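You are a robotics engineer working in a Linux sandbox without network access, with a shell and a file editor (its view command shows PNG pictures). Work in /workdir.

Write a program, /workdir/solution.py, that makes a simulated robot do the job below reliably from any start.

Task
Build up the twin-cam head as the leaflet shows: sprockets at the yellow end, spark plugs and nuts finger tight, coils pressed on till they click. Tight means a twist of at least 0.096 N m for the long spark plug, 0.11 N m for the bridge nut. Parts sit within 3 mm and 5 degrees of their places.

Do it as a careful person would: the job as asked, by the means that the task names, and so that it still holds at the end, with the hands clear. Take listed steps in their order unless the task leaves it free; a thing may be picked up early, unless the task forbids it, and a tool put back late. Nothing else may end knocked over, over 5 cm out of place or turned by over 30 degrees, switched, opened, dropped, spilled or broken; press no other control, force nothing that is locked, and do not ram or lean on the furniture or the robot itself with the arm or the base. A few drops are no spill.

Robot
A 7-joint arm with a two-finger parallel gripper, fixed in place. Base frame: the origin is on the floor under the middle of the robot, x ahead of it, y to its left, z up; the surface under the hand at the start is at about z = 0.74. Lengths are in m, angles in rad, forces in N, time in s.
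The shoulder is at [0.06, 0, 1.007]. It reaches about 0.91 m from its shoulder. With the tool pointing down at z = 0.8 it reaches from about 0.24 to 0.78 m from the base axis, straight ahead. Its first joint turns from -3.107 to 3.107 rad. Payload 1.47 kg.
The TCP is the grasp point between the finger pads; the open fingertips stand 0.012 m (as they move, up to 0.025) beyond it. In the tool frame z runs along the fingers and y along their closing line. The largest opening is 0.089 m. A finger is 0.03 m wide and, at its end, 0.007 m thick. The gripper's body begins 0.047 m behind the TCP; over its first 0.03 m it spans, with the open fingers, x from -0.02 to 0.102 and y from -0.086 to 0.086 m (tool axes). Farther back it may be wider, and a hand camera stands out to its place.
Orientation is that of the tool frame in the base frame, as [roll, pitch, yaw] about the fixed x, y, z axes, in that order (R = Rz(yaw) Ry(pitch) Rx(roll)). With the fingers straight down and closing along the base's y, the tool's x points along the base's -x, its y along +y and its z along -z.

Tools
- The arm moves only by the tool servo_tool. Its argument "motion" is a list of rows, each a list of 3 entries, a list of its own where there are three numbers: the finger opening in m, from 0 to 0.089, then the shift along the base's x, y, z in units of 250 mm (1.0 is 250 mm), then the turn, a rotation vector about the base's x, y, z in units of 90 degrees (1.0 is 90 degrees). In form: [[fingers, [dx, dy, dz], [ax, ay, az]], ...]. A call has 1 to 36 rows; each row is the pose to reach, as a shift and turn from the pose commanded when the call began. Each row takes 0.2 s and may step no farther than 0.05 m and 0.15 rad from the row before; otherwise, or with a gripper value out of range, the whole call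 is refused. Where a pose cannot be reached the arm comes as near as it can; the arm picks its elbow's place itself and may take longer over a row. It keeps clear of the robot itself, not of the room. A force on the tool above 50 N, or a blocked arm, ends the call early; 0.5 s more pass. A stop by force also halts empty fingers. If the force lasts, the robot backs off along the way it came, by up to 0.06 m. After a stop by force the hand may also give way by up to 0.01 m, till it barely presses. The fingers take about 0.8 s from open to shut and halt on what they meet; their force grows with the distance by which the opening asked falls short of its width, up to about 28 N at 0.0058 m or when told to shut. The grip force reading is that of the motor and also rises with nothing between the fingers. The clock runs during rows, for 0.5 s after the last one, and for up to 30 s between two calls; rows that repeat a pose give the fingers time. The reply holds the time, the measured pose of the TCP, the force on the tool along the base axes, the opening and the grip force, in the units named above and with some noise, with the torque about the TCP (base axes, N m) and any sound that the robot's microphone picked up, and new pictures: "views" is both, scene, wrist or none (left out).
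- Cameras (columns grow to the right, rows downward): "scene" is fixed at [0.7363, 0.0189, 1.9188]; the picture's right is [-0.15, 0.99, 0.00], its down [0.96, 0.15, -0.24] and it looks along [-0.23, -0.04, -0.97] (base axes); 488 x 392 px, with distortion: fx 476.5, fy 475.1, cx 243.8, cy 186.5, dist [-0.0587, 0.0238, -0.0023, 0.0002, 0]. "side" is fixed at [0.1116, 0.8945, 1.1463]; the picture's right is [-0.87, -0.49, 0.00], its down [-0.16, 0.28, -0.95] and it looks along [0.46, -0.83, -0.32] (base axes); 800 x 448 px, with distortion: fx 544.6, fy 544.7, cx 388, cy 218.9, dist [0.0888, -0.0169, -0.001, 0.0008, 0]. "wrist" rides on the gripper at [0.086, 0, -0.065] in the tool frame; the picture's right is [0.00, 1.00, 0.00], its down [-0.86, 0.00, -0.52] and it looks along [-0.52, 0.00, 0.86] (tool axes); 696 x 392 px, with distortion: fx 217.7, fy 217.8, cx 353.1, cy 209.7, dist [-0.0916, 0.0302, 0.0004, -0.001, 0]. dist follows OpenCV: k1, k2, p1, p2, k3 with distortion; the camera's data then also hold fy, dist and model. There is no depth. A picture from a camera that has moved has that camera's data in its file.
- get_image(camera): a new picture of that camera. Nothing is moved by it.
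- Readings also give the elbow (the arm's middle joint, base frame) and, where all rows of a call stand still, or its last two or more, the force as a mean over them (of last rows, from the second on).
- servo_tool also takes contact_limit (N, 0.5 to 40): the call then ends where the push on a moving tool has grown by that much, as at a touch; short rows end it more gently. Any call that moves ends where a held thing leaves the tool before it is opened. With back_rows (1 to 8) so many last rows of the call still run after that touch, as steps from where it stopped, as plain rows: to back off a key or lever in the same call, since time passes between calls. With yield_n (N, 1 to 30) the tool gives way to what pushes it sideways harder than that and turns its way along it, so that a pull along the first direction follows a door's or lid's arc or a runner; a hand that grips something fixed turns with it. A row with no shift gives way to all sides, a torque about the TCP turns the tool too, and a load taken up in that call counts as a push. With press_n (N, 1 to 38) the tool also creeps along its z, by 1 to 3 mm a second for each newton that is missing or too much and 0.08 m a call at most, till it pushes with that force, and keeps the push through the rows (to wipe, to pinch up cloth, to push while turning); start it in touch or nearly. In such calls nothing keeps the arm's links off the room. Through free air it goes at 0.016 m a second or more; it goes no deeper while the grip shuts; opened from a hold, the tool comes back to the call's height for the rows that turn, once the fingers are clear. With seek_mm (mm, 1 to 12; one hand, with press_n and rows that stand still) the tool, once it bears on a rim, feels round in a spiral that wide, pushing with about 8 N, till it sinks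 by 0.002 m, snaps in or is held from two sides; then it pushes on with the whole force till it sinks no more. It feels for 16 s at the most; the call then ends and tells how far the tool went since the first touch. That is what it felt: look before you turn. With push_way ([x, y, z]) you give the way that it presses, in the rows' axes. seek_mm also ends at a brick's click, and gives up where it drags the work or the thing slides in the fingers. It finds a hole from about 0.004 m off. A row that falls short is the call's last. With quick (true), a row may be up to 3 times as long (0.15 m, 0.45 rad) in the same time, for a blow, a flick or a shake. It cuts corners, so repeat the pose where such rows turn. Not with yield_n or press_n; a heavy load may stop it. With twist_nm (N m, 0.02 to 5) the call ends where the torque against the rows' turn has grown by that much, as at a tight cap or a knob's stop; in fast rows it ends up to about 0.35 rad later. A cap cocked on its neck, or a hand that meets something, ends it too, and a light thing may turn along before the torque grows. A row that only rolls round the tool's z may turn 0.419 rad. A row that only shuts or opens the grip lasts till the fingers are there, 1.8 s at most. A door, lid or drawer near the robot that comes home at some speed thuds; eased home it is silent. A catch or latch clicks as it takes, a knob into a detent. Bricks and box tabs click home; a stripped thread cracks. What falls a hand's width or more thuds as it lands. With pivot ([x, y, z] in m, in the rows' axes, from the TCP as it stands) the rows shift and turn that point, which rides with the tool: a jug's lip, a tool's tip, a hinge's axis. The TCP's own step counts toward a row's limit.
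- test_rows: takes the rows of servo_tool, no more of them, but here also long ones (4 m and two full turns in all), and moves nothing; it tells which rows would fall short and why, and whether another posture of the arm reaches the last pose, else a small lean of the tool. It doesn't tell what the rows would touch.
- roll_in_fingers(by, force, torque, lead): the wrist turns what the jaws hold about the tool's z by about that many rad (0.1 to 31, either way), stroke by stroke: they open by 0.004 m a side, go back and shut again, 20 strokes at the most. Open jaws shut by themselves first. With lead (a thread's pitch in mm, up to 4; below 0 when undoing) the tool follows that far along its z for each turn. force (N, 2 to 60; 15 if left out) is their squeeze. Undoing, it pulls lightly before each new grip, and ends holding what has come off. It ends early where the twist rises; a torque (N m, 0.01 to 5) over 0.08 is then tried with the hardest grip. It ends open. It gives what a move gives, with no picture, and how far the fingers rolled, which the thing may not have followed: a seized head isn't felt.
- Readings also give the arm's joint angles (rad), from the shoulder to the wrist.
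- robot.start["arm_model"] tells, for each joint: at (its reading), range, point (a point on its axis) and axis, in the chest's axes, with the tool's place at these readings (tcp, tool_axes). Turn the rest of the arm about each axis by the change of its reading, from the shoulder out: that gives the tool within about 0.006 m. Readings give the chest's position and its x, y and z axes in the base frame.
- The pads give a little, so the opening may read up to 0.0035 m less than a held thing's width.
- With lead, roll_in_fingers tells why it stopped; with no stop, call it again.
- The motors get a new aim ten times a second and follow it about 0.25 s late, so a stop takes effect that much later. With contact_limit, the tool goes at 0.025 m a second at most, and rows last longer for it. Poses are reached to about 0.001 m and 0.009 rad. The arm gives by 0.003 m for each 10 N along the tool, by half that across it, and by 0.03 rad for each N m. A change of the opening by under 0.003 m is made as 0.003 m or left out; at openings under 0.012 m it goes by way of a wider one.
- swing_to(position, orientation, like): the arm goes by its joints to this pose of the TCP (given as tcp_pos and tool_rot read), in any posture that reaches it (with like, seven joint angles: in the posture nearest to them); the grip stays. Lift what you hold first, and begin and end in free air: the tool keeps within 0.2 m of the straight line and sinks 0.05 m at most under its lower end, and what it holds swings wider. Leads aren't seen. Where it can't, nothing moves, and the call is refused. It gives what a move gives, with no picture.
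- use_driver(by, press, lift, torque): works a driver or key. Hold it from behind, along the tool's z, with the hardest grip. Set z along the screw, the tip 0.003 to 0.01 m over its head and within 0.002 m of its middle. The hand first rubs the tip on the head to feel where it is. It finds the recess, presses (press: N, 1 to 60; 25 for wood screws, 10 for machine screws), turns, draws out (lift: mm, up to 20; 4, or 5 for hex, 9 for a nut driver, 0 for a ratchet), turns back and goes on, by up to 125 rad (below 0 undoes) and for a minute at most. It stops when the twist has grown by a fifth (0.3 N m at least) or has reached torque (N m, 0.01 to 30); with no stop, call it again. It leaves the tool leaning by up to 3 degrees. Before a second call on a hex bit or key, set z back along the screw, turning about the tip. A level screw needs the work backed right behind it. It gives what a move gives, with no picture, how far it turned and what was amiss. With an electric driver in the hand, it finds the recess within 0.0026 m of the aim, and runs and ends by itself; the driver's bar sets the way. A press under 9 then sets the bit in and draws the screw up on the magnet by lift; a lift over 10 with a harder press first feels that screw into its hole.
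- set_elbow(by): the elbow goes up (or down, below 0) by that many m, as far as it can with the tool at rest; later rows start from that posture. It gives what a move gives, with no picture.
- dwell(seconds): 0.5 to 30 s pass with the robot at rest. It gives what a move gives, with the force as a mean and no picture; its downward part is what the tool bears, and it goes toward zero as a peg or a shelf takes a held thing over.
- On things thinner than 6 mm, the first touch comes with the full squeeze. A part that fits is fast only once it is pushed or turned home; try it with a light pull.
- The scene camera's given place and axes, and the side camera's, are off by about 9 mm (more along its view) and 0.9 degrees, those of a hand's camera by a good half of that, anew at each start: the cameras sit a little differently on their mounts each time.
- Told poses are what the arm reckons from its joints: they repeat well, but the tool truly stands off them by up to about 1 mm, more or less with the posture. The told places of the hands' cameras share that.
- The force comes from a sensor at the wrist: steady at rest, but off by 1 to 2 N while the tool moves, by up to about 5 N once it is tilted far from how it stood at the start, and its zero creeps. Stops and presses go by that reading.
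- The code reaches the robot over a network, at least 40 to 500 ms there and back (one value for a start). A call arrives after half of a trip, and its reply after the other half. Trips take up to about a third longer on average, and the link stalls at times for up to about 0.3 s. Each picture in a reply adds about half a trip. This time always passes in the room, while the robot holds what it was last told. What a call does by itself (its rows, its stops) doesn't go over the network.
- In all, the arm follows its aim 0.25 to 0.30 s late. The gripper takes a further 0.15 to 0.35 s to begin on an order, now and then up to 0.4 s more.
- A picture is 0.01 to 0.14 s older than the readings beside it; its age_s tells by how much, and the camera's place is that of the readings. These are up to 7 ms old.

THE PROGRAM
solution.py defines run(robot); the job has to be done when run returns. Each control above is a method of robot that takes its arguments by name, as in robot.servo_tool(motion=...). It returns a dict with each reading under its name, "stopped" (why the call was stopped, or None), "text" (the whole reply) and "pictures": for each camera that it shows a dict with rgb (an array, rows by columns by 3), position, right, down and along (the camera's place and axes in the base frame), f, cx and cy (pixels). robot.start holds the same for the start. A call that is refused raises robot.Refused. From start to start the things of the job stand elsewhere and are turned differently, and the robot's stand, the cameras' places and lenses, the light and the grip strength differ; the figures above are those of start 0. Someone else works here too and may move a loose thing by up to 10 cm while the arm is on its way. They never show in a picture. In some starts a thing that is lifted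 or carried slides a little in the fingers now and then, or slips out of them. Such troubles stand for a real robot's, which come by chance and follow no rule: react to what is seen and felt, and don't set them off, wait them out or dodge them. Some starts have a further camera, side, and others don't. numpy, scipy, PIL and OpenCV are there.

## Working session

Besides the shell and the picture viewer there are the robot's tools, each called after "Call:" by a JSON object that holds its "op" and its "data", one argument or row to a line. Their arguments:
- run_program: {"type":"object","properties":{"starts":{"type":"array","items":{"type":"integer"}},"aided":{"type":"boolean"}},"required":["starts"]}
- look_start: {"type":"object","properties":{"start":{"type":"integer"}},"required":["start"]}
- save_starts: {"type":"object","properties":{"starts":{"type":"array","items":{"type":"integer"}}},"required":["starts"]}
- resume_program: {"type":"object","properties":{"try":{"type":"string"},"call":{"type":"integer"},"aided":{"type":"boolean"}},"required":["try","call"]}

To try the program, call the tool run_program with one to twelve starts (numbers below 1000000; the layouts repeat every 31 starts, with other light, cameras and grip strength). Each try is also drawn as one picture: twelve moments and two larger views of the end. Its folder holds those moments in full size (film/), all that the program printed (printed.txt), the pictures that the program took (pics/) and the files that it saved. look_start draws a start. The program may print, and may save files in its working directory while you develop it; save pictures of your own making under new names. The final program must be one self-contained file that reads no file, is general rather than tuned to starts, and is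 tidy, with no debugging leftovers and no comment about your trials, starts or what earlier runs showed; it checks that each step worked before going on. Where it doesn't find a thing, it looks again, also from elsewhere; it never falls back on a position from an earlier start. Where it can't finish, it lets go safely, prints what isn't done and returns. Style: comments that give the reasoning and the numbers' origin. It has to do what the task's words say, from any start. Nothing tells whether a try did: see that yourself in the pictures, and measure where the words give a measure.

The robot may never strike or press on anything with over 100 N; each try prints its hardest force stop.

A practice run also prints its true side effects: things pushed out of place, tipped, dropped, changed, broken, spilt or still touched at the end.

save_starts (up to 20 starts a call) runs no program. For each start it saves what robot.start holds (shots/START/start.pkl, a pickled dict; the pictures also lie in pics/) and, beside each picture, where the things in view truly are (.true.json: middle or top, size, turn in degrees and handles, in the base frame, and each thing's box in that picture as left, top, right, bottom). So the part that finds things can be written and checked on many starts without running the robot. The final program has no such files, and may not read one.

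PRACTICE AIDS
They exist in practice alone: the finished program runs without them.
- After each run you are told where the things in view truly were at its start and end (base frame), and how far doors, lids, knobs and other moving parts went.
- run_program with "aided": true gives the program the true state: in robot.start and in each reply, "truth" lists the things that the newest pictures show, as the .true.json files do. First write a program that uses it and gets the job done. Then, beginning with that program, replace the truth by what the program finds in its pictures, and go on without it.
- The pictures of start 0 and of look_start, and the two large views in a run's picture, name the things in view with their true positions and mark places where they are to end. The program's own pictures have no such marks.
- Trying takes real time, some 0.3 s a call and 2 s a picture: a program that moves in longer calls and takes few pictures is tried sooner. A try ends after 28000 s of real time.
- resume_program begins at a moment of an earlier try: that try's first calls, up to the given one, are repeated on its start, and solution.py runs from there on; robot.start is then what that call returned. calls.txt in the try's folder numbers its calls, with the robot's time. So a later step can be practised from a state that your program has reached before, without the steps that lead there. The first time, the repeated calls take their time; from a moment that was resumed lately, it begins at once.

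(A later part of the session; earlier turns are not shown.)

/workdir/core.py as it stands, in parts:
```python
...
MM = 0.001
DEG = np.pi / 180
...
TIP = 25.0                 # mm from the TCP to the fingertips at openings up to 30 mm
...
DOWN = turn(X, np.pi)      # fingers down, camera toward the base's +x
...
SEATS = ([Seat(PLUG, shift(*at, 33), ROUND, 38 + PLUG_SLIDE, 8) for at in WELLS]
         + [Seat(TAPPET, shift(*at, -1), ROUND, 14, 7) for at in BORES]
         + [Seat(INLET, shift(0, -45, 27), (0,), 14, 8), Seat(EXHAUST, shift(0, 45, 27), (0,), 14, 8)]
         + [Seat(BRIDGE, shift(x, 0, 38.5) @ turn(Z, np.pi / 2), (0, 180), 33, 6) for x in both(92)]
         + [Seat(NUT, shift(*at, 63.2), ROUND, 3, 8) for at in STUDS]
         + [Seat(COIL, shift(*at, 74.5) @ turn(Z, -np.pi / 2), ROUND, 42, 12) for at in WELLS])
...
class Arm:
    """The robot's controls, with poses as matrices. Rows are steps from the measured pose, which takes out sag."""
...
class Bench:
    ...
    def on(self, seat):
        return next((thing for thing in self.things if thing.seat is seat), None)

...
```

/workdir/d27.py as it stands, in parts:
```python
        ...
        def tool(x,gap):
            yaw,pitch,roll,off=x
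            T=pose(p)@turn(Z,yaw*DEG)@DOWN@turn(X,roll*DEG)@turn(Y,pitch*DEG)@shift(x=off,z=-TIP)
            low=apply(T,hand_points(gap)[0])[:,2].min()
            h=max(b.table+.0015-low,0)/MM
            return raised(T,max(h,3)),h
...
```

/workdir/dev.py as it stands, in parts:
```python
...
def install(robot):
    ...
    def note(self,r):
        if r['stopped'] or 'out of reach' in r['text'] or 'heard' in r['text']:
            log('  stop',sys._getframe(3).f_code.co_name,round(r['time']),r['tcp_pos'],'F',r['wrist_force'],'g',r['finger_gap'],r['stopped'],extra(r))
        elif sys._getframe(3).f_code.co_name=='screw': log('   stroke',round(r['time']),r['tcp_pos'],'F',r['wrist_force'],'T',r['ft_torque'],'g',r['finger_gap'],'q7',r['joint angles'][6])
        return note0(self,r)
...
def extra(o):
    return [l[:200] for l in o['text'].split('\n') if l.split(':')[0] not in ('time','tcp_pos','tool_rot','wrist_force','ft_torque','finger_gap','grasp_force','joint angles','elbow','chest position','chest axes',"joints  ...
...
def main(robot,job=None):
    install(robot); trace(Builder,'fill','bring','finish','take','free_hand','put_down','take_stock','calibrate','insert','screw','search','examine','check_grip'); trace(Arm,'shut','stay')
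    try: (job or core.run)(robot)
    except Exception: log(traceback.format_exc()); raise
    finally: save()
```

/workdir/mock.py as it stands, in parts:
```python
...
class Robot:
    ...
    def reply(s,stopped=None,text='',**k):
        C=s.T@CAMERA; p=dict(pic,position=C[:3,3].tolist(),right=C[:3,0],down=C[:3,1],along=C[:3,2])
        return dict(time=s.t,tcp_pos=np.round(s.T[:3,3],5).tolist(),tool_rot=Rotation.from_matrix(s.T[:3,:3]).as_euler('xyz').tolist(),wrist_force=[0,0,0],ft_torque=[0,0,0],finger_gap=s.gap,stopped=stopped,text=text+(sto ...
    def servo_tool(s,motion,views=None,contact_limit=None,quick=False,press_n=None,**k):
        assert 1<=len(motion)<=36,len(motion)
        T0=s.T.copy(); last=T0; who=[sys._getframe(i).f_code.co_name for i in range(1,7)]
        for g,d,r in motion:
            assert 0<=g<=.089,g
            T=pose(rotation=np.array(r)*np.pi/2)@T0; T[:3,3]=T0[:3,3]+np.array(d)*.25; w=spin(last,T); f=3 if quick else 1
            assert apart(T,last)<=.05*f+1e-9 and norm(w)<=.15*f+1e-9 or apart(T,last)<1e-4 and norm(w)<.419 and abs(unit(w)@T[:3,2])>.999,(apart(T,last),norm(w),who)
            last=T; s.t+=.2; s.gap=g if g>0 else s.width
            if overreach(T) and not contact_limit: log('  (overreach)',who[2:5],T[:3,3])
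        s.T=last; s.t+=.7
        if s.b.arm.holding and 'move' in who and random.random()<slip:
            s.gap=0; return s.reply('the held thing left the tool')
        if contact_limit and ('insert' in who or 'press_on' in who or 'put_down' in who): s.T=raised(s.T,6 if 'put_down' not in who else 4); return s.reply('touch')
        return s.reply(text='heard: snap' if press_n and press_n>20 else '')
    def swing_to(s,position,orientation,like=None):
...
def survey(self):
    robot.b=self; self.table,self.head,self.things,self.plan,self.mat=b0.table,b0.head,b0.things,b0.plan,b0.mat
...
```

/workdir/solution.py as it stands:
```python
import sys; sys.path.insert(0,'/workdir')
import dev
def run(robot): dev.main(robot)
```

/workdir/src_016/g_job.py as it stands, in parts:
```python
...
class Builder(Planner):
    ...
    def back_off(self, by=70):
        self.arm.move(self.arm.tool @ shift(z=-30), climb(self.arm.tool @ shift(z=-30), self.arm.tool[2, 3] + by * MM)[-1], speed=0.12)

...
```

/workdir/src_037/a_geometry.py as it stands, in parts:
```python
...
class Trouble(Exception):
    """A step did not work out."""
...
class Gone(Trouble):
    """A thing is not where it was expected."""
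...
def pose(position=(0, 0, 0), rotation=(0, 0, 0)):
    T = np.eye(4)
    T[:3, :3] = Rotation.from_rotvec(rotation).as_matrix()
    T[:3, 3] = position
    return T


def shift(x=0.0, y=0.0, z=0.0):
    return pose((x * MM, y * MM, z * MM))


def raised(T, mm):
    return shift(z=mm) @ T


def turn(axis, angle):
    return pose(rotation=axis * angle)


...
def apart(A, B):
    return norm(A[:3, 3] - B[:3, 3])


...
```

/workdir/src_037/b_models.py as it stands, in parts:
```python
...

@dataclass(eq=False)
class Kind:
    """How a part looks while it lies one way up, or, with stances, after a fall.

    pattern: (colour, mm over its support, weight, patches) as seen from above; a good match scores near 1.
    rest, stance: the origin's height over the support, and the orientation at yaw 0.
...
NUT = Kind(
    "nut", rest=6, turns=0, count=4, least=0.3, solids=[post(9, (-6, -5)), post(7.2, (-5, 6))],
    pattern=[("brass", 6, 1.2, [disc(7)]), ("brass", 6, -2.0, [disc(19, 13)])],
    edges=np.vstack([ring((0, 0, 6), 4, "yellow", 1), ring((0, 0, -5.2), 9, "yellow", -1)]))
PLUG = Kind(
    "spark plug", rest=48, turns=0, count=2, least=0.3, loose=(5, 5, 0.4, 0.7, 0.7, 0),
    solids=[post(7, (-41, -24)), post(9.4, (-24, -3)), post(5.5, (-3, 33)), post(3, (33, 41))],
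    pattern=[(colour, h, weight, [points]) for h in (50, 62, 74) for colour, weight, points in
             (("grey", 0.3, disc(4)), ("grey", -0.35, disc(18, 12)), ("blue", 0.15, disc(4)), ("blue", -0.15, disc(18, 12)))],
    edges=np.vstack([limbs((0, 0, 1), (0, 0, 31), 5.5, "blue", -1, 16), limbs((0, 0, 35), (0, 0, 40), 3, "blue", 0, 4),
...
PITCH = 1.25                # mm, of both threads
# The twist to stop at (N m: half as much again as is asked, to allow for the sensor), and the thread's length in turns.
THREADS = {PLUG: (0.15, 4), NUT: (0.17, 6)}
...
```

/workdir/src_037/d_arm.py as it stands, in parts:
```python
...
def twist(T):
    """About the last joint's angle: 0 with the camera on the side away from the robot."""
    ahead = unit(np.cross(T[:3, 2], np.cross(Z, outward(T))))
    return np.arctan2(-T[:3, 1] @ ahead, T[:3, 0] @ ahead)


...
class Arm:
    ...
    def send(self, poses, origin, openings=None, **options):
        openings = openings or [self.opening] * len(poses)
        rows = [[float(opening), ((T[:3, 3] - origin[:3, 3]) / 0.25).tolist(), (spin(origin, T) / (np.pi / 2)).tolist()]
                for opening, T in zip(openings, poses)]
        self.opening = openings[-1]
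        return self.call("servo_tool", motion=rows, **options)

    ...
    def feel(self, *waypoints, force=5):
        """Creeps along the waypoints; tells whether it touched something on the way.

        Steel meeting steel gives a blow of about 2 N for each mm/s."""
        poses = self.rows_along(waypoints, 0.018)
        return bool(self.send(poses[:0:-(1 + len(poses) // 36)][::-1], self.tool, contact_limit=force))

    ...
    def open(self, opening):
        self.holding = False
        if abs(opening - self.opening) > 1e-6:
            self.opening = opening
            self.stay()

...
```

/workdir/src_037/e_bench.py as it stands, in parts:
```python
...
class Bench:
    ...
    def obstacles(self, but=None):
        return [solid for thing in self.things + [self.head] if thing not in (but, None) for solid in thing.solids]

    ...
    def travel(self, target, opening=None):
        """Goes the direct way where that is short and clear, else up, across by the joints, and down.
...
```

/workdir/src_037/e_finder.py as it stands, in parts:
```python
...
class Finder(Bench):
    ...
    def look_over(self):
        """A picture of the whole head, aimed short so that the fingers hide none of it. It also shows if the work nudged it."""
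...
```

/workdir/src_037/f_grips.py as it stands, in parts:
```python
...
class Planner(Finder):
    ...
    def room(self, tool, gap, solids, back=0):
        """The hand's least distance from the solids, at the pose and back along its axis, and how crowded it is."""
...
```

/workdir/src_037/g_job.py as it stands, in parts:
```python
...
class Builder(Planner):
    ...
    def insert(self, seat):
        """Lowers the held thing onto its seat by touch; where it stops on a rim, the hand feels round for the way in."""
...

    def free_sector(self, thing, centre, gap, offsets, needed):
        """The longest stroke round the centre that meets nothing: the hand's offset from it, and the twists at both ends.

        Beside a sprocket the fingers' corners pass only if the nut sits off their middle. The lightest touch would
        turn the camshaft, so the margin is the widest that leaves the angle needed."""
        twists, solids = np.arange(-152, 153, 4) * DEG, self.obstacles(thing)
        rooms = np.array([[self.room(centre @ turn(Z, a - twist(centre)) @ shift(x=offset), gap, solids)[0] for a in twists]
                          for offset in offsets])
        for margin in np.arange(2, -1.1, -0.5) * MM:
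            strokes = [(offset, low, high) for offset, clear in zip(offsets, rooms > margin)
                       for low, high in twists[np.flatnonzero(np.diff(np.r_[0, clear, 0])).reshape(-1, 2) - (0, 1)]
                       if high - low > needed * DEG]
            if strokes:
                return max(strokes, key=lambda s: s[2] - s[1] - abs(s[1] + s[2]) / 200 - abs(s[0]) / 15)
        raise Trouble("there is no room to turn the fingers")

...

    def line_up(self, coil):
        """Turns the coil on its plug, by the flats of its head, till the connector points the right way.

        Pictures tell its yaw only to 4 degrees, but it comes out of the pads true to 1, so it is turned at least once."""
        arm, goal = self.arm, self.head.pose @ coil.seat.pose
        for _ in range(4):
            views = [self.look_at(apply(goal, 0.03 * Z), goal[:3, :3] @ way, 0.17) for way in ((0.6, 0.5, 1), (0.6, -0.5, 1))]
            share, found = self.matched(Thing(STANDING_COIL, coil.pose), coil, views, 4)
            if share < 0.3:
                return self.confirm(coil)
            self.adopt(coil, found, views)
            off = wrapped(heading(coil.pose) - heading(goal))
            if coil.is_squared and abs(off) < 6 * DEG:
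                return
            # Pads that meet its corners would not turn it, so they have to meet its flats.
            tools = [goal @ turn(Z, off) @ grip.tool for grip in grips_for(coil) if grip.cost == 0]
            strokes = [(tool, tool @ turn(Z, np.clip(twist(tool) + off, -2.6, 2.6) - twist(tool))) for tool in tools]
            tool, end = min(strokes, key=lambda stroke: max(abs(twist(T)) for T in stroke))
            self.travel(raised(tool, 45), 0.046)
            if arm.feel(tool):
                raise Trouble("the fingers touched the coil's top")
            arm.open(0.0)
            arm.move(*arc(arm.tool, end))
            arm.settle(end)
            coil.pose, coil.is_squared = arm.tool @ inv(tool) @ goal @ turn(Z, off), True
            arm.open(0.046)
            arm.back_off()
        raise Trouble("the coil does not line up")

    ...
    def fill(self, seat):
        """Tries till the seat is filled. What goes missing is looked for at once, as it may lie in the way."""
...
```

```bash
cd /workdir && sed -n 218,260p src/f_grips.py; sed -n 1,12p src/e_bench.py; cat src/e_finder.py
```

```text
            if not (any(self.picks(there, grips_for(there))) if is_on_end else self.mounting_grip(there, seat)):
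                return False
        return True

    def moving_grip(self, thing, seat):
        """A grip to turn the thing upright with or to lay it handier, and the place for that."""
        grips = [replace(grip, cost=grip.cost + self.righting(thing, grip)[1] / (10 * DEG)) for grip in grips_for(thing)]
        for choices in (self.picks(thing, grips), self.picks(thing, grips, FULL_TWIST), self.squeezed_in(thing)):
            for grip in islice(choices, 6):
                goal = self.way_aside(thing, grip, seat)
                if goal is not None:
                    return grip, goal
        return None, None

    def way_to_shove(self, thing):
        """For a thing too near something else for any grip: the path on which the shut fingers push it toward open mat.

        They push through its middle, so that it goes about straight; it is looked at again afterwards anyway."""
        solids, free = self.obstacles(thing), np.minimum(self.open_mat(thing), 0.05)
        hull = apply(thing.pose, thing.part.hull)
        middle = np.r_[thing.pose[:2, 3], max(hull[:, 2].min() + 0.003, thing.pose[2, 3] - 0.005)]
        nearest = min(distance(hull, solids).min(), 0) - 0.002
        options = []
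        for angle in np.arange(0, 360, 15) * DEG:
            way = turn(Z, angle)[:3, 0]
            lengths = takewhile(lambda s: distance(hull + s * way, solids).min() > nearest, np.arange(1, 13) * 0.01)
            gain, length = max([(0, 0)] + [(np.mean(free[self.plan.cells(hull + s * way)] - free[self.plan.cells(hull)]) - s / 20, s)
                                           for s in lengths])
            for yaw, pitch, roll in product((0, 90, 180, 270), [0] + both(18, 35, 50), [0] + both(20)) if gain > 0.002 else ():
                tool = turn(Z, angle + yaw * DEG) @ DOWN @ turn(X, roll * DEG) @ turn(Y, pitch * DEG)
                tips = apply(tool, np.array(list(product(both(15), both(8), [TIP]))) * MM)
                tool[:3, 3] = middle - tips[tips[:, 2] < tips[:, 2].min() + 0.001].mean(0)
                fingers = placed(tool, [box((-15, 15), (-11.5, 11.5), (TIP - 42, TIP))])
                behind = next(s for s in np.arange(0.01, 0.3, 0.004) if distance(hull + s * way, fingers).min() > 0.002)
                path = [pose(s * way) @ tool for s in np.linspace(-behind, length + 0.004 - behind, 5)]
                cost = (abs(pitch) + abs(roll)) / 50 - gain / 0.01 + sum(apart(path[0], T) < 0.02 for T in thing.tried)
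                options.append((cost, path[0], 0, path))
        for path in self.ranked(options, solids + thing.solids, 1, 60, FULL_TWIST):
            if all(in_reach(T, FULL_TWIST) and self.room(T, 0, solids, back=40)[0] > 0.001 for T in path):
                return path
        return None


# ---------------------------------------------------------------- the bench: what lies where, and how to get there

def aimed(point, direction, range_, roll):
    """The tool pose whose camera looks at the point from the given direction."""
    camera = pose(point + range_ * direction)
    right = unit(np.cross(outward(camera), direction))
    camera[:3, :3] = np.c_[right, np.cross(-direction, right), -direction]
    return camera @ turn(Z, roll) @ inv(CAMERA)




# ---------------------------------------------------------------- looking closely, and looking again

# Shares of matching edges: a thing in the open scores 0.6 or more, chance edges seldom over 0.45.
SURE, LIKELY = 0.57, 0.45


class Finder(Bench):
    def __init__(self, arm):
        super().__init__(arm)
        self.overview = None        # of the head, as it was after the last finished step

    def is_over_head(self, thing):
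        return np.all(np.abs((inv(self.head.pose) @ thing.pose)[:2, 3]) < (0.105, 0.085))

    def is_buried(self, thing):
        return self.is_over_head(thing) and thing.pose[2, 3] < self.head.pose[2, 3] - 0.006

    def unlikeliness(self, thing):
        """What a match loses by reaching into the table deeper than the 1.5 mm by which pictures may err."""
        depth = (self.table - apply(thing.pose, thing.part.hull)[:, 2].min()) / MM
        return np.clip(0.06 * (depth - 1.5), 0, 0.2) if thing.part in (TAPPET, NUT) else 0

    def look_over(self):
        """A picture of the whole head, aimed short so that the fingers hide none of it. It also shows if the work nudged it."""
        view = self.look_at(self.head.pose[:3, 3] - 0.045 * outward(self.head.pose), range_=0.24)
        T, share = fit(HEAD, self.head.pose, [view], loose=(2, 2, 0.3, 0, 0, 1), obstacles=self.obstacles(self.head), start=3)
        if share > 0.6 and np.abs(apply(T, HEAD.hull) - apply(self.head.pose, HEAD.hull)).max() > 0.0015:
            for thing in self.things:
                if thing.seat:
                    thing.pose = T @ inv(self.head.pose) @ thing.pose
            self.head.pose = T
        return view

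    def look_round(self, thing, angles):
        """Pictures from 35 degrees off the vertical, at these angles from the thing's length."""
        range_ = 0.15 + 0.25 * np.ptp(thing.part.hull, axis=0).max()
        first = bearing(thing.pose) if thing.stands else heading(thing.level)
        return [self.look_at(thing.pose[:3, 3], turn(Z, first + angle * DEG)[:3, :3] @ (0.7, 0, 1), range_) for angle in angles]

    def matched(self, guess, thing, views, start, loose=None):
        """How well the thing's edges match once a guess of it has been moved onto them, and the guess after that."""
        T, share = fit(guess.kind, guess.pose, views, loose, guess.level, self.obstacles(thing), start=start)
        return share, Thing(guess.kind, T)

    def adopt(self, thing, found, views):
        """Takes over what was found, and makes out what edges don't tell: where a sprocket or a connector is."""
        thing.kind, thing.pose = found.kind, found.pose
        if thing.part in CAMSHAFTS:
            thing.pose = turned_to_sprocket(thing.pose, views)
        if thing.part is COIL:
            thing.pose, _ = turned_to_connector(thing.pose, views)
            if thing.stands:
                thing.kind = STANDING_COIL
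                for start in (4, 2):
                    thing.pose = self.matched(thing, thing, views, start, (3, 3, 3, 1, 1, 10))[1].pose

    def locate(self, thing):
        """Finds the thing anew, as somebody may have moved it, and returns the close pictures."""
        views = [self.look_at(thing.pose[:3, 3], range_=0.22 if thing.part in CAMSHAFTS else 0.18)]
        if not thing.kind.stances:
            if thing.kind.loose[2] > 1:     # it may lie on something: look from both sides for its height and slope
                views += self.look_round(thing, (90, -90))
            share, found = self.matched(thing, thing, views, 8)
            if share > 0.6:
                self.adopt(thing, found, views)
                return views
        return self.examine(thing, views)

    def rested(self, thing, tops):
        """The thing lowered onto what is beneath it, at the slope that lets it sink deepest."""
        slopes = (0,) if thing.stands else np.arange(-30, 31, 3) * DEG
        poses = [thing.level @ turn(Y, slope) @ inv(thing.level) @ thing.pose for slope in slopes]
        poses = [raised(T, self.sunk(apply(T, thing.part.hull), tops) / MM) for T in poses]
        return Thing(thing.kind, min(poses, key=lambda T: T[2, 3]))

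    def examine(self, thing, views, is_known=True):
        """Looks at the thing from all round, and tries every way in which it may have come to rest.

        Where it is known or seated, it gets some credit. An empty bore looks like a tappet sunk deep into the deck.
        What has only been seen from afar may be something else, so it has to match beyond doubt."""
        part, kind = thing.part, FALLEN[thing.part]
        place = next(iter(self.sightings(part, views[:1], thing)), thing)
        views = views + self.look_round(place, (30, 150, -90)[len(views) // 3:])
        tops, seen = self.relief(thing), self.sightings(part, views, thing)[:2]
        places = [place]
        for other in seen[:1] + [thing]:        # the best match in one picture may be on a neighbour
            if all(norm((other.pose - at.pose)[:2, 3]) > 0.012 for at in places):
                places.append(other)
        # Without a pattern's match, only a piece of a long thing may have been seen.
        slides = (0, -14, 14, -28, 28) if place is thing and not is_known and part not in (TAPPET, NUT) else (0,)
        guesses = [(0, self.rested(Thing(kind, pose(at.pose[:3, 3], Z * heading(at.level)) @ shift(x) @ stance), tops))
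                   for at, stance, x in product(places, kind.stances, slides)]
        guesses += [(0, Thing(kind, other.pose)) for other in seen] + [(0.1, thing)] * is_known
        guesses += [(0.1, Thing(kind, self.head.pose @ seat.pose)) for seat in self.free_seats(part)
                    if norm((self.head.pose @ seat.pose - thing.pose)[:2, 3]) < 0.02]
        results = [(*self.matched(guess, thing, views, 8), credit) for credit, guess in guesses]
        share, found, credit = max([(0, thing, 0)] + [result for result in results if not self.is_buried(result[1])],
                                   key=lambda result: result[0] + result[2] - self.unlikeliness(result[1]))
        if share + credit < (SURE if is_known and not (thing.share or thing.tried) else LIKELY):
            raise Gone(thing)
        if part in (TAPPET, NUT, BRIDGE) and found.level[2, 2] > 0.97:
            found = self.flattened(found, thing, views, share, tops)
        if part is TAPPET and (found.stands or not is_known):
            found.pose = turned_to_shim(found.pose, views)
        elif part is TAPPET and found.axis @ thing.axis < 0:
            found.pose = found.pose @ UPSIDE_DOWN
        self.adopt(thing, found, views)
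        if sum(other.part is part and apart(thing.pose, other.pose) < 0.008 for other in self.things) > 1:
            raise Gone(thing)       # what was found is its neighbour
        thing.share = share
        thing.seat = next((seat for seat in self.free_seats(part) if self.sits(thing, seat)), None)
        return views

    def flattened(self, found, thing, views, share, tops):
        """Short edges tell a tilt only to some 7 degrees, so a thing that matches about as well on a face stands on it."""
        if found.part is not BRIDGE and not found.stands:
            return found
        level = found.level
        flat = Thing(found.kind, pose(level[:3, 3], Z * heading(level)) @ inv(level) @ found.pose)
        depth = self.sunk(apply(flat.pose, flat.part.hull), 0 * tops)
        is_on_table = depth > -0.004
        flat.kind = replace(flat.kind, loose=(5, 5, 0.4 if is_on_table else 3, 0, 0, 3 * (found.part is BRIDGE)))
        flat.pose = raised(flat.pose, is_on_table * depth / MM)
        flat_share, flat = self.matched(flat, thing, views, 3)
        return flat if flat_share > share - 0.1 else found

    def free_seats(self, part):
        return [seat for seat in SEATS if seat.part is part and not self.on(seat)]

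    def sits(self, thing, seat):
        """Its bore, studs or bearings hold a thing to its place and let it sink no lower, so this need only tell in from out."""
        goal = self.head.pose @ seat.pose
        off = min(norm(spin(thing.pose, goal @ turn(Z, angle * DEG))) for angle in seat.turns)
        step = (thing.pose - goal)[:3, 3]
        return norm(step[:2]) < 0.003 and -0.005 < step[2] < 0.003 and off < 15 * DEG

    def sightings(self, part, views, near=None):
        """What looks like the part and is not known as something else, the best match first; near a thing, or anywhere in reach.

        It may lie on a fixture, but more likely on the table; a match on a known thing's very rim is more likely that thing."""
        if near:
            centre, radius = near.pose[:2, 3], 0.045
            plan = Plan(views, self.table, centre - 0.2, centre + 0.2)
        else:
            centre, radius = SHOULDER[:2], REACH
            cameras = np.array([view.camera[:2, 3] for view in views])
            plan = Plan(views, self.table, cameras.min(0) - 0.4, cameras.max(0) + 0.4)
        known = [solid for thing in self.things + [self.head] if thing is not near and thing.kind not in (TRAY, CRADLE, RACK)
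                 for solid in thing.solids]
        free = ((widened(np.uint8(self.mat), 0.02)[self.plan.cells(plan.grid)] > 0) & ~plan.under(known, 0.002)
                & (norm(plan.grid - centre, axis=-1) < radius))
        rims = plan.under(known, 0.005) & (not near)
        matches = [(score - 0.002 * lift - 0.2 * rims[plan.cells(T[:3, 3])], Thing(kind, T))
                   for kind in LOOKS[part] for lift in (0, 12, 24, 36)
                   for score, T in plan.match(replace(kind, least=0.6 * kind.least), free, lift, most=4)]
        found = []
        for _, thing in sorted(matches, key=lambda match: -match[0]):
            if all(thing.kind is not other.kind or norm((thing.pose - other.pose)[:2, 3]) > 0.02 for other in found):
                found.append(thing)
        return found

    def changes(self, part):
        """What has come onto the head since its last overview: grey on grey shows only against the older picture."""
        centre, view = self.head.pose[:2, 3], self.look_over()
        plans = [Plan([v], self.table, centre - 0.16, centre + 0.16) for v in (self.overview, view)]
        change = 0
        for colour in ("light", "blue"):
            old, new = (np.log(plan.layer(colour, DECK) + 0.05) for plan in plans)
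            new -= np.median(new - old)
            change = np.maximum(change, np.maximum(new - widened(old, Plan.CELL), -widened(-old, Plan.CELL) - new))
        labels, count = ndimage.label(widened(np.uint8(change > 0.2), 0.004))
        blobs = sorted((plans[0].grid[labels == i + 1] for i in range(count)), key=len, reverse=True)
        tops, things = self.relief(), []
        for blob in blobs[:3]:
            middle, (length, width), angle = cv2.minAreaRect(np.float32(blob / MM))
            # The blob lies where the line of sight meets the deck; the thing, where that line comes down on something.
            ray = np.linspace(view.camera[:3, 3], (*np.multiply(middle, MM), self.table + DECK * MM), 120)
            ray = np.vstack([ray, ray[1:] + ray[-1] - ray[0]])
            point = ray[np.argmax(ray[:, 2] < self.table + tops[self.plan.cells(ray)] + 0.01)]
            things += [Thing(FALLEN[part], pose(point, Z * (angle + 90 * (width > length)) * DEG) @ FALLEN[part].stances[0])]
        return things

    def suspects(self, part, last):
        """Rounds of looking for where a missing thing may be, from the likeliest place on."""
        def round_the_head():
            corners = [apply(self.head.pose, np.array([x, y, -DECK]) * MM) for x, y in product(both(130), both(110))]
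            return [self.look_at(at, unit(at - self.head.pose[:3, 3]) + 1.5 * Z, 0.28) for at in corners]

        if last and self.is_over_head(last):
            yield lambda: [self.rested(last, self.relief())]
            yield lambda: self.changes(part)
        if last:
            yield lambda: self.sightings(part, [self.look_at(np.r_[last.pose[:2, 3], self.table], range_=0.33)])
        yield lambda: self.sightings(part, self.sweep())
        yield lambda: self.changes(part)
        yield lambda: self.sightings(part, round_the_head())
        yield lambda: self.sightings(part, self.sweep(14))

    def search(self, part, last=None):
        """Looks for a missing thing, given how it was last seen; tells whether it turned up.

        A doubtful find will do only if nothing better is seen anywhere."""
        examined, doubtful = [], []
        for look in self.suspects(part, last):
            suspects = []
            with suppress(Trouble):
                suspects = [thing for thing in look() if all(apart(thing.pose, T) > 0.008 for T in examined)]
            for thing in suspects[:4]:
                examined.append(thing.pose)
                self.things.append(thing)
                with suppress(Trouble):
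                    self.examine(thing, [self.look_at(thing.pose[:3, 3], range_=0.2)], is_known=False)
                    if thing.share > SURE:
                        return True
                    doubtful.append(thing)
                self.things.remove(thing)
        self.things += sorted(doubtful, key=lambda thing: thing.share)[-1:]
        return bool(doubtful)
```

```bash
cd /workdir && cat src/a_geometry.py; ls runs | tail -12; for r in 038 039 040 041; do echo == $r; cat runs/${r}_*/printed.txt | cut -c1-200 | head -50; done
```

```text
"""Builds up the twin-cam head in the leaflet's order: plugs, tappets, camshafts, bridges, nuts, coils.

All seeing is done with the wrist camera. Every thing has a small model: a colour pattern that finds it
in pictures laid flat onto the table, edges that fix its pose, and solids that the hand has to keep clear
of. Sizes were measured in close pictures and are written in mm; poses are 4 x 4 matrices in m.
"""
import heapq
from contextlib import suppress
from dataclasses import dataclass, field, replace
from functools import cached_property, lru_cache
from itertools import islice, product, takewhile

import cv2
import numpy as np
from scipy import fft, ndimage, sparse
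from scipy.optimize import least_squares
from scipy.sparse.csgraph import dijkstra
from scipy.spatial.transform import Rotation

MM = 0.001
DEG = np.pi / 180
X, Y, Z = np.eye(3)
inv = np.linalg.inv
norm = np.linalg.norm


class Trouble(Exception):
    """A step did not work out."""


class Short(Trouble):
    """The arm could not take a pose from the posture it was in."""


class Gone(Trouble):
    """A thing is not where it was expected."""

    def __init__(self, thing):
        super().__init__(f"the {thing.kind.name} is not where it was expected")
        self.thing = thing


class Missing(Exception):
    """A thing is nowhere to be seen."""


# ---------------------------------------------------------------- frames and solids

def pose(position=(0, 0, 0), rotation=(0, 0, 0)):
    T = np.eye(4)
    T[:3, :3] = Rotation.from_rotvec(rotation).as_matrix()
    T[:3, 3] = position
    return T


def shift(x=0.0, y=0.0, z=0.0):
    return pose((x * MM, y * MM, z * MM))


def raised(T, mm):
    return shift(z=mm) @ T


def turn(axis, angle):
    return pose(rotation=axis * angle)


def nudged(T, step):
    """T moved by six numbers in its own frame: a shift and a rotation vector."""
    return T @ pose(step[:3], step[3:])


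def apply(T, points):
    return points @ T[:3, :3].T + T[:3, 3]


def spin(A, B):
    """The rotation vector, in base axes, that takes A's orientation to B's."""
    return Rotation.from_matrix(B[:3, :3] @ A[:3, :3].T).as_rotvec()


def between(A, B, share):
    T = pose(rotation=spin(A, B) * share) @ A
    T[:3, 3] = A[:3, 3] + share * (B[:3, 3] - A[:3, 3])
    return T


def heading(T):
    return np.arctan2(T[1, 0], T[0, 0])


def apart(A, B):
    return norm(A[:3, 3] - B[:3, 3])


def wrapped(angle):
    return (angle + np.pi) % (2 * np.pi) - np.pi


def unit(v):
    return v / (norm(v, axis=-1, keepdims=True) + 1e-12)


# A solid is (pose, half sizes, whether it is a cylinder about its own z).

def box(x, y, z):
    spans = np.sort(np.array([x, y, z], float)) * MM
    return pose(spans.mean(1)), (spans[:, 1] - spans[:, 0]) / 2, False


def post(radius, z, x=0, y=0):
    return shift(x, y, np.mean(z)), np.array([radius, radius, abs(z[1] - z[0]) / 2]) * MM, True


def shaft(radius, x):
    return placed(turn(Y, np.pi / 2), [post(radius, x)])[0]


def placed(T, solids):
    return [(T @ S, half, is_round) for S, half, is_round in solids]


def distance(points, solids, horizon=0.03):
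    """Signed distance from each point to the nearest solid, exact up to the horizon."""
    nearest, points = np.full(len(points), horizon), points.T.copy()
    low, high = points.min(1) - horizon, points.max(1) + horizon
    for S, half, is_round in solids:
        extent = np.abs(S[:3, :3]) @ half
        if max(*(low - S[:3, 3] - extent), *(S[:3, 3] - extent - high)) > 0:
            continue
        q = np.abs(S[:3, :3].T @ (points - S[:3, 3:]))
        d = np.array([np.sqrt(q[0] ** 2 + q[1] ** 2), q[2]]) - half[1:, None] if is_round else q - half[:, None]
        near = np.flatnonzero(d.max(0) < nearest)
        d = d[:, near]
        nearest[near] = np.minimum(nearest[near], norm(np.maximum(d, 0), axis=0) + np.minimum(d.max(0), 0))
    return nearest


def skin(solids, step):
    """Points all over the solids' faces, about a step apart."""
    points = []
    for S, half, is_round in solids:
        grid = np.stack(np.meshgrid(*[np.linspace(-1, 1, int(2 * h / step) + 2) for h in half]), -1).reshape(-1, 3)
        grid = grid[np.abs(grid).max(1) > 0.999]
        if is_round:
            grid[:, :2] = unit(grid[:, :2]) * np.abs(grid[:, :2]).max(1, keepdims=True)
        points.append(apply(S, grid * half))
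    return np.vstack(points)


# ---------------------------------------------------------------- the hand

TIP = 25.0                 # mm from the TCP to the fingertips at openings up to 30 mm
OPEN = 0.089
DOWN = turn(X, np.pi)      # fingers down, camera toward the base's +x


def tip_length(gap):
    """The fingers ride on 55 mm links, so their tips draw back from 25 to 12 mm as they open."""
    return np.sqrt(55 ** 2 - (gap / MM / 2 - 9) ** 2) - 30


@lru_cache(maxsize=None)
def hand_points(gap_mm):
    """Points on what the camera sees of the hand, and on the rest of it, in the tool frame."""
    tip, inner = tip_length(gap_mm * MM), gap_mm / 2
    fingers, links = [], []
    for s in (-1, 1):
        fingers += [box((-15, 15), (s * inner, s * (inner + 8)), (tip - 4, tip)),
                    box((-15, 15), (s * inner, s * (inner + 11.5)), (tip - 42, tip - 5))]
        links += [box((-15, 15), (s * (inner + 2), s * (inner + 24)), (tip - 56, tip - 38)),
                  box((-15, 15), (s * (inner + 5), s * (inner + 48)), (tip - 75, tip - 52))]
    palm = [box((-26, 37), (-52, 52), (-78, -47))]
    body = [box((-38, 38), (-52, 52), (-150, -78)), box((-62, -38), (-18, 18), (-120, -78))]
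    camera = [box((68, 110), (-18, 18), (-97, -50)), box((38, 85), (-9, 9), (-128, -75))]
    # No stud fits between points that are 7 mm apart.
    return (np.vstack([skin(fingers, 0.004), skin(links + palm, 0.007)]),
            np.vstack([skin(body + camera, 0.007), skin([post(50, (-300, -150))], 0.014)]))
037_start100
037_start101
037_start102
037_start103
037_start104
037_start105
037_start94
037_start99
038_start101
039_start101
040_start101
041_start101
== 038
start 1737.5 tw -108.1 gap 0.02 gf 0.1 F [-0.6, 0.4, 0.4] T [-0.06, -0.07, 0.01] None []
roll 1752.0 tw -84.2 gap 0.0229 gf 0.1 F [-0.5, 0.3, 0.4] T [-0.06, -0.07, 0.0] None ['fingers rolled: 0.838', 'strokes: 2']
probe -120 1755.2 tw -120.0 gap 0.0144 gf 28.6 F [1.8, 0.7, 0.5] T [-0.07, -0.05, 0.04] None []
probe -108 1759.9 tw -107.7 gap 0.0148 gf 28.1 F [-0.3, 0.3, 0.3] T [-0.07, 0.06, 0.01] None []
probe -96 1763.7 tw -95.2 gap 0.0148 gf 28.1 F [-1.8, 0.7, 1.2] T [-0.08, -0.03, 0.0] None []
probe -84 1767.6 tw -83.7 gap 0.014 gf 27.8 F [-1.3, 0.7, 0.3] T [-0.07, -0.05, -0.04] None []
probe -72 1771.6 tw -71.7 gap 0.0131 gf 27.8 F [-1.2, 0.5, 0.6] T [-0.1, -0.08, 0.09] None []
probe -60 1775.5 tw -59.4 gap 0.0144 gf 27.6 F [0.0, 0.2, 0.3] T [-0.13, -0.14, 0.04] None []
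probe -48 1779.3 tw -47.6 gap 0.0148 gf 27.2 F [-2.6, 0.3, 0.8] T [-0.05, -0.03, 0.0] None []
shut 1788.7 tw -120.0 gap 0.0144 gf 27.8 F [-1.3, 0.2, 0.7] T [-0.1, 0.06, 0.08] None []
twist 0.17 1789.8 tw -118.9 gap 0.0144 gf 27.8 F [-0.8, 0.3, 0.3] T [-0.12, -0.1, -0.01] stopped in row 2: the torque grew by the amount asked; the commanded pose is now the measured one []
   held 1791.1 tw -119.0 gap 0.0144 gf 27.5 F [-1.7, 0.5, 1.0] T [-0.09, 0.0, 0.05] None []
   open 1793.6 tw -119.0 gap 0.0203 gf 0.1 F [-0.6, 0.6, 0.3] T [-0.09, -0.09, 0.0] None []
shut 1799.6 tw -119.6 gap 0.0144 gf 27.3 F [-0.9, 0.4, 0.4] T [-0.09, -0.14, 0.06] None []
twist 0.17 1800.7 tw -119.5 gap 0.0144 gf 28.2 F [-1.0, 0.7, 0.5] T [-0.08, -0.05, 0.01] stopped in row 2: the torque grew by the amount asked; the commanded pose is now the measured one []
   held 1801.9 tw -119.6 gap 0.0144 gf 28.0 F [-0.5, 0.6, 0.3] T [-0.04, -0.11, 0.06] None []
   open 1804.8 tw -119.3 gap 0.0203 gf 0.0 F [-0.7, 0.3, 0.3] T [-0.07, -0.09, 0.0] None []
shut 1811.2 tw -120.0 gap 0.0144 gf 28.2 F [0.7, 0.3, 0.5] T [-0.08, -0.16, 0.03] None []
twist 0.17 1817.5 tw -71.3 gap 0.0131 gf 28.1 F [-1.2, 0.7, 0.2] T [-0.06, -0.14, 0.08] stopped in row 26: the torque grew by the amount asked; the commanded pose is now the measured one []
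   held 1818.8 tw -71.5 gap 0.0131 gf 27.9 F [-1.1, 0.4, 0.3] T [-0.03, -0.15, 0.08] None []
   open 1821.9 tw -71.5 gap 0.0203 gf 0.1 F [-0.8, 0.5, 0.3] T [-0.08, -0.11, 0.01] None []
shut 1829.1 tw -119.8 gap 0.0144 gf 27.3 F [-2.1, -0.3, 0.3] T [-0.07, 0.01, 0.03] None []
twist 0.25 1836.0 tw -70.9 gap 0.0131 gf 27.5 F [-0.7, 1.0, 0.5] T [-0.05, -0.12, 0.06] stopped in row 26: the torque grew by the amount asked; the commanded pose is now the measured one []
   held 1837.3 tw -71.0 gap 0.0131 gf 27.9 F [-1.0, 1.0, 0.6] T [-0.13, -0.07, 0.08] None []
   open 1839.9 tw -70.5 gap 0.0203 gf 0.1 F [-0.6, 0.6, 0.5] T [-0.1, -0.09, 0.0] None []
shut 1847.3 tw -119.5 gap 0.0144 gf 27.2 F [1.4, 1.0, 0.4] T [-0.1, -0.16, 0.05] None []
twist 0.35 1856.0 tw -48.0 gap 0.0148 gf 27.9 F [-0.4, 0.3, 0.6] T [-0.11, -0.13, 0.14] None []
   held 1857.3 tw -47.9 gap 0.0148 gf 27.9 F [-1.2, 0.3, 0.6] T [-0.14, -0.12, 0.12] None []
   open 1860.4 tw -47.9 gap 0.02 gf 0.0 F [-0.9, 0.5, 0.3] T [-0.09, -0.13, 0.0] None []
shut 1868.2 tw -119.4 gap 0.0144 gf 28.2 F [0.6, 0.6, 0.4] T [-0.06, -0.23, 0.06] None []
twist 0.6 1876.5 tw -47.8 gap 0.0148 gf 28.0 F [0.2, -0.1, 0.4] T [-0.09, -0.12, 0.15] None []
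   held 1877.8 tw -47.8 gap 0.0148 gf 27.7 F [0.5, -0.2, 0.4] T [-0.05, -0.11, 0.09] None []
   open 1880.3 tw -47.3 gap 0.0196 gf 0.0 F [-0.7, 0.5, 0.5] T [-0.09, -0.1, 0.0] None []
== 039
roll -114 1745 tw -90  0.419 1
roll -102 1759 tw -73 e to the torque asked for 0.436 2
roll -96 1773 tw -73 e to the torque asked for 0.14 2
roll -90 1787 tw -72 e to the torque asked for 0.14 2
roll -84 1800 tw -73 e to the torque asked for 0.14 2
roll -76 1812 tw -73 e to the torque asked for 0.017 2
roll -68 1820 tw -57  0.209 1
roll -62 1826 tw -53  0.157 1
roll -57 1832 tw -51  0.105 1
roll -114 {'force': 60} 1842 tw -90  0.419 1
roll -108 {'force': 60} 1859 tw -83  0.838 2
roll -108 {'force': 22} 1875 tw -83  0.838 2

== 040
   yaw [(-41.0, 0.848)]
roll 0.15 tw 45.9 gap 0.0173 Tz 0.0  0.803 1
   yaw [(-41.0, 0.848)]
roll 0.22 tw 45.7 gap 0.0173 Tz 0.01  0.803 1
   yaw [(-41.0, 0.848)]
own 0.35 tw 39.8 gap 0.0104 Tz 0.08  None None
   yaw [(-41.0, 0.848)]
own 0.35 tw 39.7 gap 0.0104 Tz 0.07  None None
   yaw [(-41.0, 0.848)]
[0.014, 0.0131, 0.014, 0.0148, 0.0148, 0.0148]
own 0.1 tw 9.1 gap 0.0128 Tz -0.11 he amount asked; the c None None
own 0.6 tw 45.0 gap 0.0148 Tz 0.09  None None
own 0.6 tw 44.7 gap 0.0148 Tz 0.09  None None
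own 0.1 tw 9.7 gap 0.0128 Tz -0.13 he amount asked; the c None None

== 041
own 14 0.08 tw 0.3 gap 0.0104 Tz 0.02 in row 2:  
own 14 0.12 tw 1.6 gap 0.0104 Tz -0.06 in row 3:  
own 14 0.16 tw 15.3 gap 0.0104 Tz 0.05  
own 14 0.21 tw 29.2 gap 0.0104 Tz 0.15  
own 14 0.27 tw 43.1 gap 0.0104 Tz 0.05  
own -14 0.05 tw -0.5 gap 0.0104 Tz 0.02 in row 2:  [-40.0, -41.0]
own -14 0.08 tw -1.1 gap 0.0104 Tz 0.11 in row 2:  [-40.0, -41.0]
own -14 0.12 tw -2.7 gap 0.0104 Tz 0.1 in row 3:  [-40.0, -41.0]
own -14 0.16 tw -5.2 gap 0.0104 Tz 0.06 in row 3:  [-40.0, -41.0]
own -14 0.3 tw -19.0 gap 0.0104 Tz -0.07  [-40.0, -41.0]
own -14 0.08 tw -9.7 gap 0.0131 Tz 0.16 in row 7:  
own -14 0.12 tw -11.3 gap 0.0131 Tz 0.07 in row 3:  
own -14 0.12 tw -12.0 gap 0.0131 Tz 0.06 in row 2:  
own -14 0.16 tw -12.5 gap 0.0131 Tz 0.03 in row 2:  
own -14 0.16 tw -13.2 gap 0.0131 Tz 0.05 in row 2:  
own -14 0.3 tw -26.9 gap 0.0131 Tz -0.04  
```

```bash
cd /workdir && grep -h "^   screw" runs/03[5-7]_*/log.txt | sed 's/.*\] \([0-9.]*\) \[.*/\1/' | sort -n | awk '{printf "%s ", $1} END {print ""}'; python3 - <<'E'
import re
s=open('src/g_job.py').read()
a=s.index('    def free_sector'); b=s.index('    def line_up')
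new='''    def free_sector(self, thing, centre, gap):
        """The longest stroke round the centre that meets nothing: the hand's offset from it, and the twists at both ends.

        Beside a sprocket the fingers' corners pass only if the nut sits off their middle. The lightest touch would
        turn the camshaft, so the margin is the widest that leaves a whole stroke."""
        twists, offsets, solids = np.arange(-152, 153, 4) * DEG, (0, 5, -5), self.obstacles(thing)
        rooms = np.array([[self.room(centre @ turn(Z, a - twist(centre)) @ shift(x=offset), gap, solids)[0] for a in twists]
                          for offset in offsets])
        for margin in np.arange(2, -1.1, -0.5) * MM:
            strokes = [(offset, low, high) for offset, clear in zip(offsets, rooms > margin)
                       for low, high in twists[np.flatnonzero(np.diff(np.r_[0, clear, 0])).reshape(-1, 2) - (0, 1)]
                       if high - low > WHOLE_STROKE]
            if strokes:
                return max(strokes, key=lambda s: s[2] - s[1] - abs(s[1] + s[2]) / 200 - abs(s[0]) / 15)
        raise Trouble("there is no room to turn the fingers")

    def stroke(self, back, ahead, gap, limit):
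        """Goes back with open fingers and ahead with shut ones; tells whether the twist reached the limit, if there is one."""
        arm = self.arm
        back, ahead = back + back[-1:], ahead + ahead[-1:]      # quick rows cut corners
        opened, shut = [gap * MM] * len(back), [0.0] * len(ahead)
        if limit:
            stopped = arm.send(back, back[0], opened, quick=True) or arm.send(ahead, ahead[0], shut, twist_nm=limit)
        else:
            stopped = arm.send(back + ahead, back[0], opened + shut, quick=True)
        if stopped and "torque" not in stopped:
            raise Trouble(stopped)
        return bool(stopped)

    def screw(self, thing):
        """Runs a plug or nut down its thread by its hexagon: quickly, and the last 2 rad slowly, till the twist rises.

        Pads that chatter over the corners pass on only about 0.1 N m, and twice that on the flats,
        so one more whole stroke follows."""
        arm, (turns, tips, gap) = self.arm, THREADS[thing.part]
        length, seat = 2 * np.pi * turns, self.head.pose @ thing.seat.pose
        top = raised(pose((*thing.pose[:2, 3], seat[2, 3])), tips + TIP) @ DOWN
        offset, low, high = self.free_sector(thing, raised(top, -turns * PITCH), gap)

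        def at(angle, rolled):
            return raised(top, -min(rolled, length) * PITCH / (2 * np.pi)) @ turn(Z, angle - twist(top)) @ shift(x=offset)

        start = at((low + high) / 2, thing.rolled)
        if apart(arm.tool, start @ shift(x=-offset)) > 0.005 or arm.tool[2, 2] > -0.995:
            arm.back_off()
            self.travel(raised(start, 65), (gap + 2) * MM)
            if arm.feel(start):
                raise Trouble(f"the fingers touched something beside the {thing.kind.name}")
        origin, is_home = arm.tool, False
        while thing.rolled < 1.7 * length:
            is_quick, now = thing.rolled < length - 2.7, twist(origin)
            first = low + (now - low) % (np.pi / 3)     # where the pads meet the flats again
            if high - first < (0.7 if is_quick else WHOLE_STROKE):
                first = low
            angle = min(high - first, length - 2 - thing.rolled if is_quick else WHOLE_STROKE)
            back = [at(a, thing.rolled) for a in np.linspace(now, first, int(abs(now - first) / 0.4) + 2)[1:]]
            ahead = [at(first + a, thing.rolled + a) for a in np.linspace(0, angle, int(angle / (0.4 if is_quick else 0.07)) + 2)]
            has_risen = self.stroke([origin] + back, ahead, gap, None if is_quick else MOST_TWIST if is_home else HOME_TWIST)
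            if arm.gap < 0.007:
                raise Gone(thing)
            if is_home:
                thing.pose = raised(seat, -turns * PITCH)
                return arm.open(gap * MM)
            # The thread now holds the hand, so what it misses its pose by is not sag, and must not be made up for.
            origin, is_home = arm.tool if has_risen else ahead[-1], has_risen
            thing.rolled += angle
            # The arm gives by 0.15 mm for each N across it, so the push along the closing line tells how far it is off.
            top[:3, 3] += origin[:3, 1] * (origin[:3, 1] @ arm.reply["wrist_force"]) * 0.15 * MM / 2
        raise Trouble("the thread does not come tight")

'''
open('src/g_job.py','w').write(s[:a]+new+s[b:])
s=open('src/b_models.py').read()
a=s.index('# The twist to stop at'); b=s.index('\n\n\n@dataclass(eq=False)\nclass Thing')
new='''# A thread's length in turns; the height on the part at which the fingertips hold its hexagon, and their gap to pass its corners.
THREADS = {PLUG: (4, -14, 24.5), NUT: (6, -1, 20)}
WHOLE_STROKE = 70 * DEG     # meets the flats wherever it begins, as they come every 60 degrees
HOME_TWIST = 0.16           # N m: about half as much again as is asked, to allow for the sensor
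MOST_TWIST = 0.4            # N m: the pads ride over a nut's corners at 0.25 to 0.35
'''
open('src/b_models.py','w').write(s[:a]+new.rstrip('\n')+s[b:])
s=open('mock.py').read()
s=s.replace("        return s.reply(text='heard: snap'","        if k.get('twist_nm',1)<.2:\n            s.n=getattr(s,'n',0)+1\n            if s.n%2==0: return s.reply('the torque grew')\n        return s.reply(text='heard: snap'")
open('mock.py','w').write(s)
s=open('dev.py').read()
s=s.replace("elif sys._getframe(3).f_code.co_name=='screw'","elif sys._getframe(3).f_code.co_name=='stroke'").replace("'F',r['wrist_force'],'g',r['finger_gap'],r['stopped'],extra(r))","'F',r['wrist_force'],'Tz',r['ft_torque'][2],'g',r['finger_gap'],r['stopped'],extra(r))")
open('dev.py','w').write(s)
E
./build.sh; timeout 500 python3 mock.py 017_start1; grep -c stroke /tmp/mock/log.txt
```

```text
24.97 24.98 24.98 24.98 24.98 24.98 24.98 24.98 24.98 24.98 25.0 25.0 25.0 25.0 25.0 25.0 25.0 25.0 25.0 25.02 25.02 25.02 25.03 25.03 25.03 25.03 25.05 25.05 25.05 25.05 25.05 25.05 25.05 25.07 25.07 25.07 25.07 25.07 25.09 25.09 25.09 25.68 26.1 26.36 26.45 27.15 27.71 36.9 37.0 37.01 37.17 37.2 37.31 37.34 37.35 37.36 37.39 37.39 37.41 37.55 37.57 37.57 37.57 37.57 37.57 37.58 37.58 37.58 37.58 37.58 37.6 37.62 37.62 37.62 37.62 37.62 37.62 37.62 37.62 37.62 37.62 37.63 37.63 37.64 37.64 37.64 37.64 37.64 37.65 37.65 37.65 37.67 37.69 37.71 37.72 37.74 37.79 37.8 37.8 37.88 37.91 37.97 37.97 37.99 37.99 37.99 37.99 38.0 38.0 38.02 38.04 38.05 38.06 38.06 38.06 38.07 38.07 38.11 38.15 38.16 38.25 38.25 38.29 38.4 38.49 38.88 38.89 39.03 39.1 39.87 40.07 40.55 41.01 42.97 43.98 45.14 45.53 48.13 
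The head is built up.
sim 1635 real 40
124
```

```bash
cd /workdir && cat > exp5.py <<'E'
import sys; sys.path.insert(0,'/workdir')
import dev
from dev import *
def job(robot):
    b=Builder(Arm(robot)); b.survey(); b.overview=b.look_over(); arm=b.arm
    for seat in SEATS[:2]:
        b.fill(seat); print('heard',arm.heard)
    # breakaway test on the second plug, and further hard strokes on the first
    for k,seat in enumerate(SEATS[:2]):
        th=b.on(seat); top=raised(pose(th.pose[:3,3]),-14+TIP)@DOWN
        at=lambda a: top@turn(Z,a*DEG-twist(top))
        b.travel(raised(at(-100),65),.0265); arm.feel(at(-100))
        def own(by,tq):
            T=arm.tool; arm.open(0.0); g=arm.gap; t0=arm.reply['ft_torque'][2]
            arm.send([T@turn(Z,x*DEG) for x in np.linspace(0,by,min(int(abs(by)/2),35)+1)[1:]],T,twist_nm=tq,views='wrist')
            print(k,'own',by,tq,'tw',round(twist(arm.tool)/DEG,1),'gap',g,arm.gap,'Tz',t0,arm.reply['ft_torque'][2],(arm.reply['stopped'] or '')[8:18],[t['yaw'] for t in arm.reply.get('truth',[]) if 'plug' in t['name']],arm.heard)
        if k==0:
            for i in range(14): own(6,.9)
            for i in range(2): own(70,.9)
        else:
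            for i in range(14): own(-5,.9)
        arm.open(.0245); arm.back_off()
def run(robot): dev.main(robot,job)
E
cp exp5.py solution.py
```

```text
(no output)
```

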